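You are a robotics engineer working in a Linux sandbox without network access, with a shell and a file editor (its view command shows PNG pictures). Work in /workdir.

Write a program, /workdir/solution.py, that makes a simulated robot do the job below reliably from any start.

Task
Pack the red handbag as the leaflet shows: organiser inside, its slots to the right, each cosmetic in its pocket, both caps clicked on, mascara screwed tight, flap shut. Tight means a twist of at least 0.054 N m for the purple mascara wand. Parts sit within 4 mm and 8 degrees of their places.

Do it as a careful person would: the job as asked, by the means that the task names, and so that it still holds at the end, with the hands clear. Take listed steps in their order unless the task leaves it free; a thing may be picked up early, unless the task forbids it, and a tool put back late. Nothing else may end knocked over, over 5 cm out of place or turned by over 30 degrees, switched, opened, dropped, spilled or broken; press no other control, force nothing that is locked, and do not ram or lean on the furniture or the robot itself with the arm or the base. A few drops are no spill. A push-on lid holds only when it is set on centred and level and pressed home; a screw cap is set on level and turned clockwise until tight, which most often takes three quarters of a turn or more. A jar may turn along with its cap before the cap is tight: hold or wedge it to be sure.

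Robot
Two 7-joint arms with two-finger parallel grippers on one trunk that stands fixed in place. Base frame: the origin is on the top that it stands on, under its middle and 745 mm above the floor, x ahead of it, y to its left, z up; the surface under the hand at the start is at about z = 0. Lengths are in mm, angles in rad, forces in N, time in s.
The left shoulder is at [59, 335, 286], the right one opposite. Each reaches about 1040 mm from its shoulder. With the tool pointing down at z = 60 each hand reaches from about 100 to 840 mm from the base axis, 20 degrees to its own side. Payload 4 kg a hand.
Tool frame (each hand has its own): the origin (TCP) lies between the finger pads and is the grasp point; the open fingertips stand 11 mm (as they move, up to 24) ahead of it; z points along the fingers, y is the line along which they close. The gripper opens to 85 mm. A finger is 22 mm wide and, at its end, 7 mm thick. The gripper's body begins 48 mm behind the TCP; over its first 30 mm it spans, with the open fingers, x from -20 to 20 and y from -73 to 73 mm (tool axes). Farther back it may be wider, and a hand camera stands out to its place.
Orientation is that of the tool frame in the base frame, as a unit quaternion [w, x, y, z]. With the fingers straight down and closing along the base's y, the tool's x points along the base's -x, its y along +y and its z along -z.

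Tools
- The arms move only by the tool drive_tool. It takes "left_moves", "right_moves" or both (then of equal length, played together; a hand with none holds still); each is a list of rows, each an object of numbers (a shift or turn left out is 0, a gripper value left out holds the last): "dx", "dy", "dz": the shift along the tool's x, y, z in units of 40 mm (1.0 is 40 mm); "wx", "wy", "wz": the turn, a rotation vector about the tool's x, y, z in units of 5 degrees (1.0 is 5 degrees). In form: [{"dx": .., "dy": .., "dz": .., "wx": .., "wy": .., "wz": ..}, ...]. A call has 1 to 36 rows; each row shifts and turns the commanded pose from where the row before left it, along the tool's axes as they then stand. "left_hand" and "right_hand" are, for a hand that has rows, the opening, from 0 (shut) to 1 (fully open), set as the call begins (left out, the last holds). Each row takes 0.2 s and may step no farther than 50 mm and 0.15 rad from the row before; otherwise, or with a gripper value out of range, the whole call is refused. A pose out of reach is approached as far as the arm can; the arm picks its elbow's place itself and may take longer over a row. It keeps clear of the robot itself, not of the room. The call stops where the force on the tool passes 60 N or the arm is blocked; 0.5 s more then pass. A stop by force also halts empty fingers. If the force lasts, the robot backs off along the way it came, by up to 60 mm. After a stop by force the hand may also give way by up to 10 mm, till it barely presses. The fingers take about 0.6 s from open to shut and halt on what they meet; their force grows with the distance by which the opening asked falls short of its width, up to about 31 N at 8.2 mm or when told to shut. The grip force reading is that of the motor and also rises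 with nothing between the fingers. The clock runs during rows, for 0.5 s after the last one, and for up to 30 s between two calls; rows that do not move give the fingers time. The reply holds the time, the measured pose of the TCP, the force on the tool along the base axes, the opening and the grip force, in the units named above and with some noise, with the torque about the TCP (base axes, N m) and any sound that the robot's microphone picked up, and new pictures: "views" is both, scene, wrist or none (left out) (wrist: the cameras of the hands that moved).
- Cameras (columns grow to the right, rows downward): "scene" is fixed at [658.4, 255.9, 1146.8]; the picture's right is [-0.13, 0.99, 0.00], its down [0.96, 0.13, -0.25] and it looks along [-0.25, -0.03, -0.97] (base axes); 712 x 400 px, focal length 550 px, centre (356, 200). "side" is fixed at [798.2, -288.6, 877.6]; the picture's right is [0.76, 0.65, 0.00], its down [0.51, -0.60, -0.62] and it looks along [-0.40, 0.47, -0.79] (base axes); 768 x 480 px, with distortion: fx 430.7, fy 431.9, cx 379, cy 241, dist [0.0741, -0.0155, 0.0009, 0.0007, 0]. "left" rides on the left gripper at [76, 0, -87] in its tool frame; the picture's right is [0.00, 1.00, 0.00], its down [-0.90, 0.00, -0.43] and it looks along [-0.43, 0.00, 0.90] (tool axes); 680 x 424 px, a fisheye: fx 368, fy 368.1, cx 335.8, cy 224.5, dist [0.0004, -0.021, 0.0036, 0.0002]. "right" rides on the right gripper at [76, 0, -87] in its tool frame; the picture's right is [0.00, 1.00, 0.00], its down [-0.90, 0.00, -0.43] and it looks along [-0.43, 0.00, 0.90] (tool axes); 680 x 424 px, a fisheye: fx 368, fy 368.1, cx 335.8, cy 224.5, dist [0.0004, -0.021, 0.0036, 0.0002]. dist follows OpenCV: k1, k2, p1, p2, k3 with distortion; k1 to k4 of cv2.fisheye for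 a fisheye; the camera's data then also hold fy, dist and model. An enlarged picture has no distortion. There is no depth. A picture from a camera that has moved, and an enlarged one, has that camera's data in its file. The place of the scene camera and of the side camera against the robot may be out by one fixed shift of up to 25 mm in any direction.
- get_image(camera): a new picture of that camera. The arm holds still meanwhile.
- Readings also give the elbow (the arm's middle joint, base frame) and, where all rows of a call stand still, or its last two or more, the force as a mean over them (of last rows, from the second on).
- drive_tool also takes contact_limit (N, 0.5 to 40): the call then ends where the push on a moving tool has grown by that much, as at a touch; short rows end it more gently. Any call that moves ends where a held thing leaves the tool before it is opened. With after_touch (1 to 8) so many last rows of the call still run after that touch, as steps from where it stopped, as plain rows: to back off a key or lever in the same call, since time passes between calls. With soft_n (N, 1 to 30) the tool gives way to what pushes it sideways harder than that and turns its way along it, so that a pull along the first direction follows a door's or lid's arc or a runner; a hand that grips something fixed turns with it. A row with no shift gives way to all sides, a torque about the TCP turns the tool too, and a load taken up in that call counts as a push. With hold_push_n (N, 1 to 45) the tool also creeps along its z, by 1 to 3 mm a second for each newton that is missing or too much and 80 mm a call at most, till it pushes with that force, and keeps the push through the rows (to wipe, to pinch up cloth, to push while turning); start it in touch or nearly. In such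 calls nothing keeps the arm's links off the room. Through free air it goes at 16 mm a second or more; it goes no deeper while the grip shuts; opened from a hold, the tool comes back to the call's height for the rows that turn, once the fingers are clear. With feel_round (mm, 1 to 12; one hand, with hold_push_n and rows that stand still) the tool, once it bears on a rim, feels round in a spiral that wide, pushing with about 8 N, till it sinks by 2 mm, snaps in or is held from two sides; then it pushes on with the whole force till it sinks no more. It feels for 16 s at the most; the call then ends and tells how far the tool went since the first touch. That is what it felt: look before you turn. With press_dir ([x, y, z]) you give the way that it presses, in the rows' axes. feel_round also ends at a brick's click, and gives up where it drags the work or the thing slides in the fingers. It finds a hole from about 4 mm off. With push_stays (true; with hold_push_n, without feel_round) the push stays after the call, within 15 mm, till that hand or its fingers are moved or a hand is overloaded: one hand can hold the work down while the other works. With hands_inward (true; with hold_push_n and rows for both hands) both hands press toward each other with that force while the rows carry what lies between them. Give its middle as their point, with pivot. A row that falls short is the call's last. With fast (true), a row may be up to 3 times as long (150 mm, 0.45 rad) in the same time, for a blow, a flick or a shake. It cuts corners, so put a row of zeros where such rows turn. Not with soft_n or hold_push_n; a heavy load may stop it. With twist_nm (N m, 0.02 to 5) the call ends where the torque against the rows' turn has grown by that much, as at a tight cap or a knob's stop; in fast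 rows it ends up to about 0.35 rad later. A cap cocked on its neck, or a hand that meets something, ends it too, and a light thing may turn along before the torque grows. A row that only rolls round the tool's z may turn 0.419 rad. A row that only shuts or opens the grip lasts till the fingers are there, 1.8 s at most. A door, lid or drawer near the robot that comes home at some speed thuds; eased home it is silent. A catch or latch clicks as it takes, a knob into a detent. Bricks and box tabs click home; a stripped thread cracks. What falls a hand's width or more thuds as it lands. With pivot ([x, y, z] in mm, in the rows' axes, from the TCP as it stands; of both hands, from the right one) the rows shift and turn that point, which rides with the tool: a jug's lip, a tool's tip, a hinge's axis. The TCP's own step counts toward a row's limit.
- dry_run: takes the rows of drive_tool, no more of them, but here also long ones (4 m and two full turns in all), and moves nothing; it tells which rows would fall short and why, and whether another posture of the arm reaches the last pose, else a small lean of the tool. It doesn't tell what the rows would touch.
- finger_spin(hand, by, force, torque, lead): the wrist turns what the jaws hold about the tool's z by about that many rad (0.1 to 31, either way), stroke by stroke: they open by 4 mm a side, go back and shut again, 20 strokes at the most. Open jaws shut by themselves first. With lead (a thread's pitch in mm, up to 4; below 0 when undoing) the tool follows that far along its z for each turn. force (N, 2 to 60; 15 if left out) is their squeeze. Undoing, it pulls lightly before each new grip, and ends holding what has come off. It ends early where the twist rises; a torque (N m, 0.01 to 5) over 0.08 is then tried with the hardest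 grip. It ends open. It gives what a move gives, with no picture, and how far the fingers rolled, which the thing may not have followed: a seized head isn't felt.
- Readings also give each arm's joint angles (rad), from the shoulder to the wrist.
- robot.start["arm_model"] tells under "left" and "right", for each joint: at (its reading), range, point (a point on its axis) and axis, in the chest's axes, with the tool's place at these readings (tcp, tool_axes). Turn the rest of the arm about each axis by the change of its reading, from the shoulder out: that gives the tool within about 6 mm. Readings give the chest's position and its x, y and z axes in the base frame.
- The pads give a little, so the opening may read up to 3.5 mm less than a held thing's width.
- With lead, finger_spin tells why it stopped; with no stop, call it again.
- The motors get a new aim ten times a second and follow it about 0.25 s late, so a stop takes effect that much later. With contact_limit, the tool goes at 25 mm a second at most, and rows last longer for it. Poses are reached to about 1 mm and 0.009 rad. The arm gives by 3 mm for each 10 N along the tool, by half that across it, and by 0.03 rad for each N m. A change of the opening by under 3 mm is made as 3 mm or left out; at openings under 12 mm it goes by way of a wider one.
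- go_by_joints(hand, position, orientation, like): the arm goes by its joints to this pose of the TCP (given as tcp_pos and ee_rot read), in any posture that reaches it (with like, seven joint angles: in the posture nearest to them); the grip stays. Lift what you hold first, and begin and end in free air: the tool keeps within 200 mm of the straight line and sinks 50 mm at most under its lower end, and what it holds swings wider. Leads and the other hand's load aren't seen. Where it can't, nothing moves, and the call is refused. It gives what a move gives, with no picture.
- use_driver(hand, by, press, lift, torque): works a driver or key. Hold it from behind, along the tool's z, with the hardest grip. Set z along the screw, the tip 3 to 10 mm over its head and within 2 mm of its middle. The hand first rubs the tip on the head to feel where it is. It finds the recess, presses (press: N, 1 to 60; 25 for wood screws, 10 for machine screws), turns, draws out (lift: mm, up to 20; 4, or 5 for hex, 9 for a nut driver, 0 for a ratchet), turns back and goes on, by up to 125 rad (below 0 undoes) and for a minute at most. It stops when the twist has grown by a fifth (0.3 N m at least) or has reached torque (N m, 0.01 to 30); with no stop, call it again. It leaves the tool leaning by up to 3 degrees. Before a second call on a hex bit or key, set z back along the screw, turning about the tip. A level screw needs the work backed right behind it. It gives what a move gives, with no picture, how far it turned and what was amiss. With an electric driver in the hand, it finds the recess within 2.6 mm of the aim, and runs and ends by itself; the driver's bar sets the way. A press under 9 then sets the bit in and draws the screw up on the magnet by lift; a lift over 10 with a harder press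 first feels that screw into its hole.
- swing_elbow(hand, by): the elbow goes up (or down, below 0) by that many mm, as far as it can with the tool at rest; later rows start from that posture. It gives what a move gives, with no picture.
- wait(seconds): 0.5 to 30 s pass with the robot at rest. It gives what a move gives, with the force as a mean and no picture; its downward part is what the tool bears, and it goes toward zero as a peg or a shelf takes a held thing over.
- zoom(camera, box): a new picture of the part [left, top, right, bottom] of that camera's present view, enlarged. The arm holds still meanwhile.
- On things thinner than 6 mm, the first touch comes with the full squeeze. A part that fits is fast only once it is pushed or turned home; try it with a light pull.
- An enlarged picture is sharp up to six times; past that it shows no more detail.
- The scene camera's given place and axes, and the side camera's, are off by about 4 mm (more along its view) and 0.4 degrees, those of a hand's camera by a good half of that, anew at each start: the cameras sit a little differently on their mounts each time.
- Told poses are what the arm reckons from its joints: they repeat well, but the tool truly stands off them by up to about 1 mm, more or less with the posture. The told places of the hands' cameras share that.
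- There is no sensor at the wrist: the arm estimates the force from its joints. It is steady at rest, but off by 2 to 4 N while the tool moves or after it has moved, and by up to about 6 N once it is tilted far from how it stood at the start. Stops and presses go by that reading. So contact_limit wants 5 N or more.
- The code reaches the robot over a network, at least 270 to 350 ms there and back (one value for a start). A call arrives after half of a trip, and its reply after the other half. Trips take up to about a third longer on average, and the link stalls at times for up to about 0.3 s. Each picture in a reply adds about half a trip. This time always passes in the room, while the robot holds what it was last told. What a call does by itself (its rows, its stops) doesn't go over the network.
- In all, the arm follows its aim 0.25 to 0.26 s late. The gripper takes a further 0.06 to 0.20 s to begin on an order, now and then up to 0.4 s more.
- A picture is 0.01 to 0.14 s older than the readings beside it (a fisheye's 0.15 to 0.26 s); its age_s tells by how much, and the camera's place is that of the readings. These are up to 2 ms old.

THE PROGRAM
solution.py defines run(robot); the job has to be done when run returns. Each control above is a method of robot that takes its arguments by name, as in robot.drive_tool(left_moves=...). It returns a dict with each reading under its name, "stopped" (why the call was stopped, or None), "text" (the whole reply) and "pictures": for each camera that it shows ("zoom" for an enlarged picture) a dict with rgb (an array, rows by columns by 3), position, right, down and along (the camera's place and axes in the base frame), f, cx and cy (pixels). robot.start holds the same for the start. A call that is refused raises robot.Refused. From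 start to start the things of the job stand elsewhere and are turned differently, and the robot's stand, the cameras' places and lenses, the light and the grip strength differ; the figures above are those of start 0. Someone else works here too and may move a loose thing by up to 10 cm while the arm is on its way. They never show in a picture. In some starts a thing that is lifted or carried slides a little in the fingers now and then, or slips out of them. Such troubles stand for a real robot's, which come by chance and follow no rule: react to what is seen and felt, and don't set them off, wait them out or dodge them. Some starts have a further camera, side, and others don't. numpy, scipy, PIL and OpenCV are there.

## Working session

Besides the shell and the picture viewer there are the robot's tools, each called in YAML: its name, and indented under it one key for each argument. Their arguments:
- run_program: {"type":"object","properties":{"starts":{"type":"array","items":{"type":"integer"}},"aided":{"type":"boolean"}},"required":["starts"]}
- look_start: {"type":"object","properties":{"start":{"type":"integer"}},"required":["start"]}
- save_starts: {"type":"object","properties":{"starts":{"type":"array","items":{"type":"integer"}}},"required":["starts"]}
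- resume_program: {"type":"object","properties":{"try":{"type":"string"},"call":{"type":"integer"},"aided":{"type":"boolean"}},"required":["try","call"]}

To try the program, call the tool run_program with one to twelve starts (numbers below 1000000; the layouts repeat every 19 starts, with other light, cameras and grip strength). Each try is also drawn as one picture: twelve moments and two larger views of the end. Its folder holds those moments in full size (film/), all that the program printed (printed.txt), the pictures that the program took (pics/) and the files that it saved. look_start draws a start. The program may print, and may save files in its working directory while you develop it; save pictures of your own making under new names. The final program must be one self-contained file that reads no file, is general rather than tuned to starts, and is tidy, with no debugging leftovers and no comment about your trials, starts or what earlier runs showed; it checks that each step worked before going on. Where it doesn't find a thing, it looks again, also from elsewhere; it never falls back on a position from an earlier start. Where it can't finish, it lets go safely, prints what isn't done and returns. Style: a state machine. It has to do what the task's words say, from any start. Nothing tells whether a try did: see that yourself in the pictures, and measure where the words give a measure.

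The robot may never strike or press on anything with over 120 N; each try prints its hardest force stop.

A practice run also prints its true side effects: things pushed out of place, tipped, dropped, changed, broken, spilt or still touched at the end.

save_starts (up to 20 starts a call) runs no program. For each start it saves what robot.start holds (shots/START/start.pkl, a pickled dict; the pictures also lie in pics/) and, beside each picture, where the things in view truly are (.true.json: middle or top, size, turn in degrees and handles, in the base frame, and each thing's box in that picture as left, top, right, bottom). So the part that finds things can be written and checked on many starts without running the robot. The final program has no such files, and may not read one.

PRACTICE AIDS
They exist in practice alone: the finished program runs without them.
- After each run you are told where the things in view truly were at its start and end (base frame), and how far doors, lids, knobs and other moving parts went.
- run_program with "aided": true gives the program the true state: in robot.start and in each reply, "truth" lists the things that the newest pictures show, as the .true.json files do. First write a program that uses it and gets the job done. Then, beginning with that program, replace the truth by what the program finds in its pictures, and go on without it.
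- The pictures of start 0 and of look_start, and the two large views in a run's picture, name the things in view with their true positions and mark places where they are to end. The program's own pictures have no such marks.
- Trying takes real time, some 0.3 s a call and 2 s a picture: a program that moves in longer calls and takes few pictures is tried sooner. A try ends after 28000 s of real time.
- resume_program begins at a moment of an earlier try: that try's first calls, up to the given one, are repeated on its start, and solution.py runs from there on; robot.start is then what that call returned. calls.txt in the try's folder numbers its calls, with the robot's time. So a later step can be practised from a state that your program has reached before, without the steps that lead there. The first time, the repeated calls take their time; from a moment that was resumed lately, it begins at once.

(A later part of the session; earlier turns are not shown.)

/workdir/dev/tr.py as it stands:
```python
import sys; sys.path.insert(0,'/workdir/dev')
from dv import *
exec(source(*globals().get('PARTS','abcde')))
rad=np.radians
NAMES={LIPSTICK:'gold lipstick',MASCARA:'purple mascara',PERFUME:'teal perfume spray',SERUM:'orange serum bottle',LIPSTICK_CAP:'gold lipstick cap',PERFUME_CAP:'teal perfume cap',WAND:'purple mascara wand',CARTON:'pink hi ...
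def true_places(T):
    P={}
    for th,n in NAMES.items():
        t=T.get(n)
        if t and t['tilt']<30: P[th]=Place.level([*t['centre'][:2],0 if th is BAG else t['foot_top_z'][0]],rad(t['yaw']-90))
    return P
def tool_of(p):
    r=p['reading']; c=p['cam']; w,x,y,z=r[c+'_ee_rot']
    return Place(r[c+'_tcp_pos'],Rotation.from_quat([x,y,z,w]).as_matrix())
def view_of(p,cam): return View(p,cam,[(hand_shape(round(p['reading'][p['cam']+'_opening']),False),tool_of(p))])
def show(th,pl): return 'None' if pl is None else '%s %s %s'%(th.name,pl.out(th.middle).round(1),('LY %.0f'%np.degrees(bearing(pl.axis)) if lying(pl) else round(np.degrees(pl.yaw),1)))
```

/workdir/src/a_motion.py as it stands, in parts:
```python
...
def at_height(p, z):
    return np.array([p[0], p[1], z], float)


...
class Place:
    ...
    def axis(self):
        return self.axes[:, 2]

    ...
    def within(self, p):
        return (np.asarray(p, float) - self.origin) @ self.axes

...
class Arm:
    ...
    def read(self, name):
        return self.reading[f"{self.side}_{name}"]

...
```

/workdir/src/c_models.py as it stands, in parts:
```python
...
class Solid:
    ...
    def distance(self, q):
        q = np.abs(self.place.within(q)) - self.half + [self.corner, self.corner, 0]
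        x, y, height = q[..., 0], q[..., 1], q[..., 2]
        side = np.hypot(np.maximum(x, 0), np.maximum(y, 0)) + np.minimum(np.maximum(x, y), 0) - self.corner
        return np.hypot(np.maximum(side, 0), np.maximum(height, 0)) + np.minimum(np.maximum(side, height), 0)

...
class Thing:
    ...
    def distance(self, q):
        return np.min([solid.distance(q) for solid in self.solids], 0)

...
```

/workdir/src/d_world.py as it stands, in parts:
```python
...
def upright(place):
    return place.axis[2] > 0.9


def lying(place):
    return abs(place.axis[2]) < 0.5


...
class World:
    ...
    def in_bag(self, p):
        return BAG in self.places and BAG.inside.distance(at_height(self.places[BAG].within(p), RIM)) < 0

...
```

```bash
cd /workdir && python3 - <<'E'
p='/workdir/src/d_world.py'; s=open(p).read()
s=s.replace("return place.axis[2] > 0.9","return bool(place.axis[2] > 0.9)").replace("return abs(place.axis[2]) < 0.5","return bool(abs(place.axis[2]) < 0.5)")
s=s.replace("return BAG in self.places and BAG.inside.distance(at_height(self.places[BAG].within(p), RIM)) < 0","return BAG in self.places and bool(BAG.inside.distance(at_height(self.places[BAG].within(p), RIM)) < 0)")
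open(p,'w').write(s)
E
python3 /tmp/s1.py 19 21 22 23 24 25 26 28 29 30 31 32
```

```text
== 19 handbag [308.6 295.2 120.6] 0.0 0.92 [358.62 295.25   0.  ] [355.0, 292.0, 80.0] 0.0 0.4s
   board [347.51 295.5    0.  ] 0.17675255702701742 0.6226993865030674
   organiser [253.6  37.9  72. ] -0.3 0.90 [251.0, 34.0, 72.0] 1.2s
    lipsk 0.73 masca 0.82 perfe 0.00 lipsp 0.00 mascd 0.82 perfp 0.92 serum 0.71 highn 0.71 blust 0.70
      2 perfume [526.8 237.9  40. ] 0.0 0.69 | true [523.0, 239.0, 40.0] 0 1.1s
      3 perfume [526.8 237.9  40. ] 0.0 0.69 | true [523.0, 239.0, 40.0] 0 1.6s
      2 lipstick cap [ 465.6 -103.4    9.5] LY -6 0.68 | true [463.0, -108.0, 10.0] 90 0.4s
      3 lipstick cap [ 465.6 -103.4    9.5] LY -6 0.71 | true [463.0, -108.0, 10.0] 90 0.6s
== 21 handbag [316.2 316.8 120.6] 1.0 0.83 [366.2 317.6   0. ] [366.0, 314.0, 80.0] 1.0 0.4s
   board [354.13 317.97   0.  ] 0.7129149641701086 0.5368098159509203
   organiser [265.1  64.8  72. ] 0.6 0.82 [264.0, 55.0, 72.0] 1.0s
    lipsk 0.73 masca 0.82 perfe 0.81 lipsp 0.00 mascd 0.85 perfp 0.92 serum 0.75 highn 0.76 blust 0.73
      2 lipstick cap [481.8 -71.1   9.5] LY -2 0.69 | true [481.0, -76.0, 10.0] 90 0.4s
      3 lipstick cap [481.8 -71.1   9.5] LY -2 0.75 | true [481.0, -76.0, 10.0] 90 0.6s
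== 22 handbag [293.4 329.8 120.6] -2.2 0.85 [343.37 327.9    0.  ] [346.0, 328.0, 80.0] -2.0 0.4s
   board [331.57 327.74   0.  ] -2.3007136283914047 0.50920245398773
   organiser [225.6  71.9  72. ] -2.7 0.90 [232.0, 74.0, 72.0] 1.1s
    lipsk 0.00 masca 0.87 perfe 0.80 lipsp 0.74 mascd 0.82 perfp 0.92 serum 0.67 highn 0.76 blust 0.80
      2 lipstick [411.4 -63.9  35.5] 0.0 0.69 | true [417.0, -65.0, 36.0] 0 1.2s
      3 lipstick [411.4 -63.9  35.5] 0.0 0.70 | true [417.0, -65.0, 36.0] 0 1.9s
== 23 handbag [295.2 333.7 120.6] -1.8 0.85 [345.17 332.12   0.  ] [343.0, 327.0, 80.0] -2.0 0.4s
   board [333.78 331.26   0.  ] -1.9155913298252456 0.6901840490797546
   organiser [230.3  76.9  72. ] -2.0 0.93 [230.0, 73.0, 72.0] 1.0s
    lipsk 0.00 masca 0.90 perfe 0.82 lipsp 0.00 mascd 0.83 perfp 0.95 serum 0.75 highn 0.79 blust 0.80
      2 lipstick [545.2  53.1   9.5] LY -3 0.78 | true [546.0, 50.0, 9.0] 90 1.8s
      3 lipstick [545.2  50.9   9.5] LY -3 0.77 | true [546.0, 50.0, 9.0] 90 3.3s
      2 lipstick cap [530.7 -70.4   9.5] LY 107 0.90 | true [530.0, -73.0, 10.0] 90 0.5s
      3 lipstick cap [530.7 -70.4   9.5] LY 107 0.90 | true [530.0, -73.0, 10.0] 90 0.9s
== 24 handbag [317.  293.9 120.6] 1.6 0.85 [367.01 295.24   0.  ] [368.0, 296.0, 80.0] 1.0 0.4s
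   board [356.13 296.17   0.  ] 1.54458168691829 0.45565749235474007
   organiser [266.5  34.7  72. ] 1.1 0.88 [270.0, 36.0, 72.0] 1.1s
    lipsk 0.00 masca 0.87 perfe 0.00 lipsp 0.79 mascd 0.81 perfp 0.94 serum 0.62 highn 0.81 blust 0.82
      2 lipstick [188.7  41.3  35.5] 0.0 0.67 | true [192.0, 40.0, 36.0] 0 1.2s
      3 lipstick [188.7  41.3  35.5] 0.0 0.69 | true [192.0, 40.0, 36.0] 0 2.7s
      4 lipstick [188.7  41.3  35.5] 0.0 0.70 | true [192.0, 40.0, 36.0] 0 2.7s
      2 perfume [161.3 139.3  11.5] LY -13 0.68 | true [138.0, 142.0, 11.0] 90 0.6s
      3 perfume [165.5 138.7  40. ] 0.0 0.81 | true [138.0, 142.0, 11.0] 90 1.2s
      4 perfume [136.9 139.9  11.5] LY 168 0.80 | true [138.0, 142.0, 11.0] 90 1.8s
== 25 handbag [299.2 318.1 120.6] -3.7 0.84 [349.09 314.84   0.  ] [347.0, 312.0, 80.0] -4.0 0.4s
   board [337.71 311.1    0.  ] -3.9388701199957903 0.46646341463414637
   organiser [224.   58.6  72. ] -4.1 0.88 [225.0, 61.0, 72.0] 1.1s
    lipsk 0.00 masca 0.93 perfe 0.00 lipsp 0.89 mascd 0.84 perfp 0.94 serum 0.68 highn 0.79 blust 0.84
      2 lipstick [446.9 -86.8  35.5] 0.0 0.79 | true [446.0, -86.0, 36.0] 0 1.3s
      3 lipstick [446.9 -86.8  35.5] 0.0 0.82 | true [446.0, -86.0, 36.0] 0 2.1s
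      2 perfume [516.7 304.8  40. ] 0.0 0.76 | true [514.0, 305.0, 40.0] 0 1.3s
      3 perfume [516.7 304.8  40. ] 0.0 0.76 | true [514.0, 305.0, 40.0] 0 1.3s
== 26 handbag [307.5 303.  120.6] -2.1 0.96 [357.44 301.13   0.  ] [355.0, 301.0, 80.0] -2.0 0.4s
   board [346.46 301.63   0.  ] -2.100049285152363 0.46646341463414637
   organiser [244.1  49.6  72. ] -1.7 0.89 [239.0, 47.0, 72.0] 1.2s
    lipsk 0.00 masca 0.87 perfe 0.88 lipsp 0.00 mascd 0.86 perfp 0.93 serum 0.77 highn 0.77 blust 0.75
      2 lipstick [518.2 201.7  35.5] 0.0 0.68 | true [516.0, 202.0, 36.0] 0 3.6s
      3 lipstick [518.2 201.7  35.5] 0.0 0.68 | true [516.0, 202.0, 36.0] 0 3.9s
      2 lipstick cap [ 471.1 -107.8    9.5] LY 3 0.78 | true [467.0, -111.0, 10.0] 90 0.8s
      3 lipstick cap [ 469.1 -111.8    9.5] LY -11 0.78 | true [467.0, -111.0, 10.0] 90 1.1s
== 28 handbag [263.3 305.9 120.6] -1.4 0.96 [313.24 304.66   0.  ] [313.0, 305.0, 80.0] -1.0 0.4s
   board [299.59 304.15   0.  ] -0.8994780713013331 0.691131498470948
   organiser [201.5  48.3  72. ] -0.7 0.90 [201.0, 49.0, 72.0] 1.3s
    lipsk 0.68 masca 0.87 perfe 0.83 lipsp 0.00 mascd 0.82 perfp 0.93 serum 0.72 highn 0.73 blust 0.73
      2 lipstick cap [452.4 -87.2   9.5] LY 10 0.85 | true [454.0, -90.0, 9.0] 89 0.6s
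      3 lipstick cap [452.4 -87.2   9.5] LY 10 0.79 | true [454.0, -90.0, 9.0] 89 1.0s
== 29 handbag [399.6 226.5 120.6] -46.1 0.85 [434.27 190.43   0.  ] [437.0, 191.0, 80.0] -46.0 0.4s
   board [426.97 200.13   0.  ] -45.98878547492349 0.5168195718654435
   organiser [174.6  88.3  72. ] -46.3 0.90 [178.0, 87.0, 72.0] 1.1s
    lipsk 0.74 masca 0.87 perfe 0.00 lipsp 0.80 mascd 0.86 perfp 0.92 serum 0.72 highn 0.74 blust 0.84
      2 None 0.00 | true [300.0, 313.0, 40.0] 0 0.0s
      3 None 0.00 | true [300.0, 313.0, 40.0] 0 0.0s
      4 perfume [297.8 311.8  40. ] 0.0 0.78 | true [300.0, 313.0, 40.0] 0 0.7s
== 30 handbag [290.7 302.1 120.6] -3.7 0.85 [340.56 298.87   0.  ] [337.0, 303.0, 80.0] -4.0 0.4s
   board [329.88 300.75   0.  ] -3.8179159037821515 0.45426829268292684
   organiser [216.   49.9  72. ] -4.1 0.84 [215.0, 53.0, 72.0] 1.1s
    lipsk 0.00 masca 0.84 perfe 0.82 lipsp 0.79 mascd 0.84 perfp 0.90 serum 0.63 highn 0.78 blust 0.80
      2 lipstick [475.7 -80.7  35.5] 0.0 0.66 | true [473.0, -77.0, 36.0] 0 1.5s
      3 lipstick [475.7 -80.7  35.5] 0.0 0.66 | true [473.0, -77.0, 36.0] 0 3.4s
== 31 handbag [313.2 291.8 120.6] 0.3 0.86 [363.22 292.05   0.  ] [360.0, 290.0, 80.0] 0.0 0.4s
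   board [351.9  290.49   0.  ] 0.11954097029981378 0.7431192660550459
   organiser [257.1  32.6  72. ] 0.2 0.93 [255.0, 32.0, 72.0] 1.3s
    lipsk 0.00 masca 0.86 perfe 0.84 lipsp 0.00 mascd 0.83 perfp 0.90 serum 0.73 highn 0.77 blust 0.78
      2 lipstick [406.8 -98.3  35.5] 0.0 0.72 | true [403.0, -101.0, 36.0] 0 2.9s
      3 lipstick [405.1 -99.9  35.5] 0.0 0.70 | true [403.0, -101.0, 36.0] 0 4.7s
      2 lipstick cap [531.3 -65.5   9.5] LY -98 0.87 | true [528.0, -66.0, 10.0] 90 0.9s
      3 lipstick cap [531.3 -65.5   9.5] LY -98 0.87 | true [528.0, -66.0, 10.0] 90 1.4s
== 32 handbag [311.8 290.  120.6] 0.0 0.86 [361.77 290.     0.  ] [360.0, 290.0, 80.0] 0.0 0.4s
   board [351.2  288.56   0.  ] -0.03775612004182809 0.7614678899082569
   organiser [256.2  31.   72. ] -0.2 0.91 [255.0, 32.0, 72.0] 1.1s
    lipsk 0.00 masca 0.86 perfe 0.00 lipsp 0.00 mascd 0.87 perfp 0.95 serum 0.76 highn 0.76 blust 0.81
      2 lipstick [ 473.  -102.    35.5] 0.0 0.67 | true [472.0, -101.0, 36.0] 0 2.9s
      3 lipstick [ 471.  -101.8   35.5] 0.0 0.72 | true [472.0, -101.0, 36.0] 0 5.1s
      4 lipstick [ 471.  -101.8   35.5] 0.0 0.72 | true [472.0, -101.0, 36.0] 0 6.6s
      2 perfume [179.7  53.   40. ] 0.0 0.76 | true [177.0, 55.0, 40.0] 0 1.2s
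      3 perfume [177.2  55.1  40. ] 0.0 0.74 | true [177.0, 55.0, 40.0] 0 2.0s
      4 perfume [177.2  55.1  40. ] 0.0 0.72 | true [177.0, 55.0, 40.0] 0 2.9s
      2 lipstick cap [525.2 -62.9   9.5] LY -86 0.84 | true [525.0, -61.0, 9.0] 90 0.9s
      3 lipstick cap [523.4 -63.2   9.5] LY -85 0.88 | true [525.0, -61.0, 9.0] 90 1.5s
      4 lipstick cap [523.4 -63.2   9.5] LY -85 0.78 | true [525.0, -61.0, 9.0] 90 2.1s
```

```bash
cd /workdir && cat runs/011_start17/printed.txt | sed -e 's/M \[[^]]*\]//' | cut -c1-330 | head -70; grep -h -o 'heard[^|]*' runs/0*/printed.txt | sort | uniq -c
```

```text
 #1 shot 0 scene
 #2 shot 1 side
 #3 drive l 11 {'left_hand': 0.43529411764705883} [441.5, 96.0, 139.1] F [0.1, 1.1, -0.2]  op 37.2 0.1   t 128.8
 #4 shot 2 left
perfume cap [440.38  96.64  22.  ] 0.9615384615384616
 #5 drive l 7  [440.3, 96.8, 55.2] F [-0.9, -0.4, 0.5]  op 37.2 0.1   t 131.6
 #6 drive l 1 {'left_hand': 0.0} [440.3, 96.8, 55.2] F [-0.8, -0.5, 1.0]  op 22.9 22.2   t 133.0
 #7 drive l 18  [348.3, 255.9, 164.3] F [-0.5, 0.4, 0.6]  op 22.9 22.4   t 137.4
 #8 shot 3 left
held [-0.17 -0.   -0.12] [-0.08 -0.07  0.  ] 0.8076923076923077
body [349.06 256.03  35.1 ] [0.01 0.15 0.  ] 0.3669724770642202
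shift [  1.11   0.27 -15.53]
 #9 drive l 3  [350.1, 256.7, 151.9] F [0.1, 0.1, 0.8]  op 22.9 22.0   t 139.4
 #10 drive l 10 {'contact_limit': 6} [350.5, 256.0, 129.7] F [-0.2, 0.9, 2.1]  op 22.9 22.4 stopped in row 10 (left hand): the force on the tool changed by as much as was asked; the commanded pose now lies on the row's line, as far along as the tool got stopped in row 10 (left hand): the force on the tool changed by as much as w
bottom at 60.899999999999984
 #11 shot 4 left
 #12 drive l 4  [350.1, 256.1, 129.5] F [-0.2, 0.5, 5.0]  op 22.9 22.1   t 144.3
bottom at 60.699999999999996
 #13 drive l 4  [350.8, 255.9, 129.3] F [-0.6, 1.1, 6.9]  op 22.9 22.1   t 145.9
bottom at 60.50000000000001
 #14 drive l 4  [350.5, 256.3, 128.0] F [-0.8, 1.5, 7.0]  op 22.9 21.7  heard: snap t 147.5
bottom at 59.199999999999996
 #15 drive l 4  [350.9, 256.3, 127.9] F [-1.8, 1.3, 12.1]  op 22.9 22.1   t 149.1
bottom at 59.1
 #16 drive l 4  [351.0, 256.2, 127.9] F [-2.2, 1.3, 14.4]  op 22.9 22.0   t 150.8
bottom at 59.1
 #17 shot 5 left
TRUE {'name': 'teal perfume cap', 'centre': [352.0, 255.0, 108.0], 'size': [23.0, 23.0, 26.0], 'yaw': 89.0, 'tilt': 0, 'foot_top_z': [95.0, 121.0]}
TRUE {'name': 'teal perfume spray', 'centre': [351.0, 255.0, 75.0], 'size': [23.0, 23.0, 80.0], 'yaw': 179.0, 'tilt': 0, 'foot_top_z': [35.0, 115.0]}
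 #18 drive l 1 {'left_hand': 0.36470588235294116} [351.1, 256.0, 128.4] F [-1.2, 0.8, -1.2]  op 31.5 0.1   t 152.9
 #19 drive l 3  [349.7, 256.6, 196.9] F [-0.9, 0.2, -0.1]  op 31.5 0.1   t 154.5
 #20 shot 6 left
TRUE {'name': 'teal perfume cap', 'centre': [351.0, 255.0, 108.0], 'size': [23.0, 23.0, 26.0], 'yaw': 89.0, 'tilt': 0, 'foot_top_z': [95.0, 121.0]}
TRUE {'name': 'teal perfume spray', 'centre': [351.0, 255.0, 75.0], 'size': [23.0, 23.0, 80.0], 'yaw': 179.0, 'tilt': 0, 'foot_top_z': [35.0, 115.0]}
TRUE {'name': 'beige organiser', 'centre': [351.0, 287.0, 78.0], 'size': [232.0, 66.0, 100.0], 'yaw': 89.0, 'tilt': 0, 'foot_top_z': [28.0, 128.0]}
 #21 shot 7 left
 #22 drive l 15 {'left_hand': 0.38823529411764707} [439.3, -43.5, 135.2] F [0.4, -0.1, 0.3]  op 31.5 0.1   t 159.2
 #23 shot 8 left
lipstick cap [438.96 -43.24  10.  ] 0.734375
 #24 drive l 6  [438.9, -42.6, 58.2] F [0.4, -0.2, 1.6]  op 31.5 0.1   t 161.8
 #25 drive l 1 {'left_hand': 0.0} [439.0, -42.7, 58.5] F [0.4, -0.3, 1.7]  op 18.9 21.9   t 163.0
 #26 drive l 18  [348.2, 190.6, 171.1] F [0.1, 0.1, 0.0]  op 18.9 21.3   t 167.5
 #27 shot 9 left
held [-0.07 -1.03  0.43] [ 0.04 -0.1  -0.  ] 0.8823529411764706
body [349.16 191.25  35.1 ] [0.   0.04 0.  ] 0.4270833333333333
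shift [  0.91   1.8  -14.79]
 #28 drive l 3  [349.0, 192.4, 159.1] F [-1.1, 0.3, 0.6]  op 18.9 21.9   t 169.5
 #29 drive l 15 {'contact_limit': 6} [349.7, 192.8, 119.3] F [-0.2, 0.4, 2.0]  op 18.9 21.6 stopped in row 15 (left hand): the force on the tool changed by as much as was asked; the commanded pose now lies on the row's line, as far along as the tool got stopped in row 15 (left hand): the force on the tool changed by as much as w
bottom at 32.49999999999999
 #30 shot 10 left
 #31 drive l 4  [349.9, 192.7, 119.0] F [-0.4, 0.1, 5.8]  op 18.9 21.5   t 175.8
bottom at 32.199999999999996
 #32 drive l 4  [349.5, 192.6, 118.9] F [0.2, 0.2, 8.3]  op 18.9 21.6   t 177.5
bottom at 32.1
 #33 drive l 4  [350.0, 192.7, 117.8] F [-1.6, -0.5, 9.1]  op 18.9 21.2  heard: snap t 179.1
bottom at 30.999999999999993
 #34 drive l 4  [349.8, 192.5, 117.8] F [-0.8, 0.2, 12.9]  op 18.9 21.5   t 180.7
bottom at 30.999999999999993
 #35 drive l 4  [350.2, 192.6, 117.7] F [-2.0, -0.6, 15.4]  op 18.9 21.7   t 182.3
bottom at 30.9
 #36 shot 11 left
TRUE {'name': 'gold lipstick cap', 'centre': [351.0, 191.0, 90.0], 'size': [19.0, 19.0, 42.0], 'yaw': 89.0, 'tilt': 1, 'foot_top_z': [69.0, 111.0]}
TRUE {'name': 'gold lipstick', 'centre': [351.0, 191.0, 70.0], 'size': [19.0, 19.0, 71.0], 'yaw': -91.0, 'tilt': 0, 'foot_top_z': [35.0, 106.0]}
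 #37 drive l 1 {'left_hand': 0.3176470588235294} [349.9, 192.5, 117.9] F [0.2, -0.5, -0.4]  op 27.5 0.2   t 184.5
 #38 drive l 4  [349.0, 192.7, 196.5] F [-1.2, 1.2, -1.7]  op 27.5 0.0   t 186.1
 #39 shot 12 left
TRUE {'name': 'gold lipstick cap', 'centre': [351.0, 190.0, 90.0], 'size': [19.0, 19.0, 42.0], 'yaw': 89.0, 'tilt': 0, 'foot_top_z': [69.0, 111.0]}
TRUE {'name': 'gold lipstick', 'centre': [351.0, 190.0, 71.0], 'size': [19.0, 19.0, 71.0], 'yaw': -91.0, 'tilt': 0, 'foot_top_z': [35.0, 106.0]}
TRUE {'name': 'beige organiser', 'centre': [351.0, 287.0, 78.0], 'size': [232.0, 66.0, 100.0], 'yaw': 89.0, 'tilt': 0, 'foot_top_z': [28.0, 128.0]}
 #40 shot 13 left
      1 heard: click t 510.4
      1 heard: snap t 147.5
      1 heard: snap t 179.1
```

```bash
cd /workdir && cat runs/012_start17/printed.txt | sed -e 's/M \[[^]]*\]//' | cut -c1-300 | head -40; cat runs/025_start17/printed.txt | sed -e 's/M \[[^]]*\]//' | cut -c1-250 | head -50
```

```text
 #1 shot 0 scene
 #2 shot 1 side
 #3 go_by l 0  [400.2, 99.7, 259.5] F [-0.8, 0.7, 0.0]  op 27.5 0.1   t 189.2
 #4 drive l 7 {'left_hand': 0.35294117647058826} [439.6, 26.5, 170.4] F [0.3, -1.2, -1.3]  op 30.9 0.0   t 191.4
 #5 shot 2 left
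mascara wand [439.63  25.31  28.16] 0.5257731958762887
 #6 drive l 5  [439.4, 25.1, 120.6] F [0.3, 0.1, 0.3]  op 30.9 0.0   t 193.8
 #7 drive l 1 {'left_hand': 0.0} [439.5, 25.1, 120.7] F [0.2, 0.0, 0.4]  op 16.0 21.5   t 195.2
 #8 drive l 4  [439.9, 24.9, 181.4] F [0.5, -0.1, -0.9]  op 16.0 21.5   t 196.8
 #9 drive l 33  [348.8, 222.6, 214.5] F [1.3, 0.4, 0.1]  op 16.0 21.6   t 204.3
 #10 shot 3 left
held [-0.33 -0.63 -0.11] [ 0.38 -0.14 -0.  ] 0.7808219178082192
body [348.98 223.06  35.1 ] [0.02 0.02 0.  ] 0.0625
shift [  0.47   0.6  -24.67]
 #11 drive l 4  [349.2, 223.8, 192.8] F [0.7, 1.3, 1.5]  op 16.0 22.1   t 206.5
 #12 shot 4 left
 #13 drive l 21 {'contact_limit': 6} [349.7, 223.8, 146.6] F [-0.9, -0.4, 0.9]  op 16.0 21.7 stopped in row 19 (left hand): the force on the tool changed by as much as was asked; the commanded pose now lies on the row's line, as far along as the tool got stopped in row 19 (left hand): the force on t
bottom at 18.79999999999999
 #14 shot 5 left
 #15 shot 6 left
TRUE {'name': 'purple mascara wand', 'centre': [350.0, 222.0, 95.0], 'size': [16.0, 16.0, 83.0], 'yaw': -91.0, 'tilt': 0, 'foot_top_z': [54.0, 137.0]}
TRUE {'name': 'purple mascara', 'centre': [350.0, 222.0, 66.0], 'size': [16.0, 16.0, 62.0], 'yaw': -91.0, 'tilt': 0, 'foot_top_z': [35.0, 97.0]}
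 #16 finge l 0 {'by': 3.0, 'force': 20, 'torque': 0.07, 'lead': 2.0} [349.6, 224.6, 146.2] F [0.7, 1.4, 0.1]  op 24.8 0.0  fingers rolled: 3.002 | strokes: 3 t 230.5
t: 230.5
left_tcp_pos: [349.6, 224.6, 146.2]
left_ee_rot: [0.001, -0.32, 0.947, 0.003]
left_contact_force: [0.7, 1.4, 0.1]
left_mean force: [0.74, 1.41, 0.17]
left_moment: [-0.01, 0.05, 0.03]
left_opening: 24.8
left_gripper_force: 0.0
left_joint angles: [-0.478, 0.482, -1.11, 2.157, 0.593, 0.853, 1.489]
left_elbow: [225.0, 424.9, 661.1]
right_tcp_pos: [330.2, -399.7, 400.0]
right_ee_rot: [0.0, 1.0, -0.001, 0.0]
right_contact_force: [0.1, 0.4, -1.0]
right_mean force: [0.13, 0.39, -0.98]
right_moment: [0.1, 0.02, 0.01]
right_opening: 85.3
right_gripper_force: 0.1
 #1 shot 0 side
 #2 go_by l 0  [195.3, 289.7, 323.4] F [-0.3, 0.8, -1.7]  op 85.3 0.1   t 473.0
 #3 drive l 1 {'left_hand': 0.5882352941176471} [195.3, 289.6, 323.3] F [-0.2, 0.9, -1.6]  op 50.4 0.1   t 474.5
 #4 drive l 8  [194.9, 289.5, 194.0] F [0.7, 0.3, 0.0]  op 50.4 0.1   t 476.9
 #5 drive l 25  [261.3, 288.4, 263.8] F [-0.7, 0.7, -0.2]  op 50.4 0.4   t 482.7
want 130
    flap 131.3 [[283.0, 288.0, 258.0]] bag [350.0, 287.0, 80.0] 
 #7 drive l 22  [346.8, 287.6, 259.4] F [-1.5, -0.1, 0.6]  op 50.4 0.0   t 488.4
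want 90
    flap 90.7 [[365.0, 287.0, 243.0]] bag [350.0, 287.0, 80.0] 
 #9 drive l 4  [355.7, 287.1, 255.8] F [-1.4, 1.4, 0.5]  op 50.4 0.2   t 490.5
want 86
    flap -0.0 [[406.0, 286.0, 78.0]] bag [350.0, 287.0, 80.0] 
 #11 drive l 4  [363.9, 287.0, 253.1] F [-2.0, 1.4, 0.7]  op 50.4 0.0   t 492.6
want 82
    flap -0.0 [[406.0, 286.0, 78.0]] bag [350.0, 287.0, 80.0] 
 #13 drive l 4  [373.0, 286.8, 249.2] F [-0.9, 0.0, 1.3]  op 50.4 0.0   t 494.8
want 78
    flap -0.0 [[406.0, 286.0, 78.0]] bag [350.0, 287.0, 80.0] 
 #15 drive l 4  [381.0, 286.7, 243.7] F [-1.5, -0.4, -0.5]  op 50.4 0.1   t 496.8
want 74
    flap -0.0 [[406.0, 286.0, 78.0]] bag [350.0, 287.0, 80.0] 
 #17 drive l 4  [389.0, 286.4, 238.0] F [-0.9, -0.9, 0.9]  op 50.4 0.2   t 499.0
want 70
    flap -0.0 [[406.0, 286.0, 78.0]] bag [350.0, 287.0, 80.0] 
 #19 drive l 4  [396.7, 286.2, 231.9] F [-0.3, 0.5, 0.2]  op 50.4 0.0   t 501.1
want 66
    flap -0.0 [[406.0, 286.0, 78.0]] bag [350.0, 287.0, 80.0] 
 #21 drive l 4  [403.0, 286.0, 225.0] F [-0.4, -0.4, 0.5]  op 50.4 0.0   t 503.2
want 62
    flap -0.0 [[406.0, 286.0, 78.0]] bag [350.0, 287.0, 80.0] 
 #23 drive l 4  [409.4, 285.5, 217.4] F [-1.1, 0.9, 1.0]  op 50.4 0.1   t 505.4
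want 58
    flap -0.0 [[406.0, 286.0, 78.0]] bag [350.0, 287.0, 80.0] 
 #25 wait l 0 {'seconds': 2} [409.4, 285.5, 217.5] F [-1.1, 0.9, 0.9]  op 50.4 0.0   t 508.6
    flap -0.0 [[406.0, 286.0, 78.0]] bag [350.0, 287.0, 80.0] 
 #27 drive l 2  [409.4, 286.3, 277.0] F [0.3, -0.8, -0.6]  op 50.4 0.2   t 510.4
    flap -0.0 [[406.0, 286.0, 78.0]] bag [350.0, 287.0, 80.0] 
 #29 shot 13 side
```

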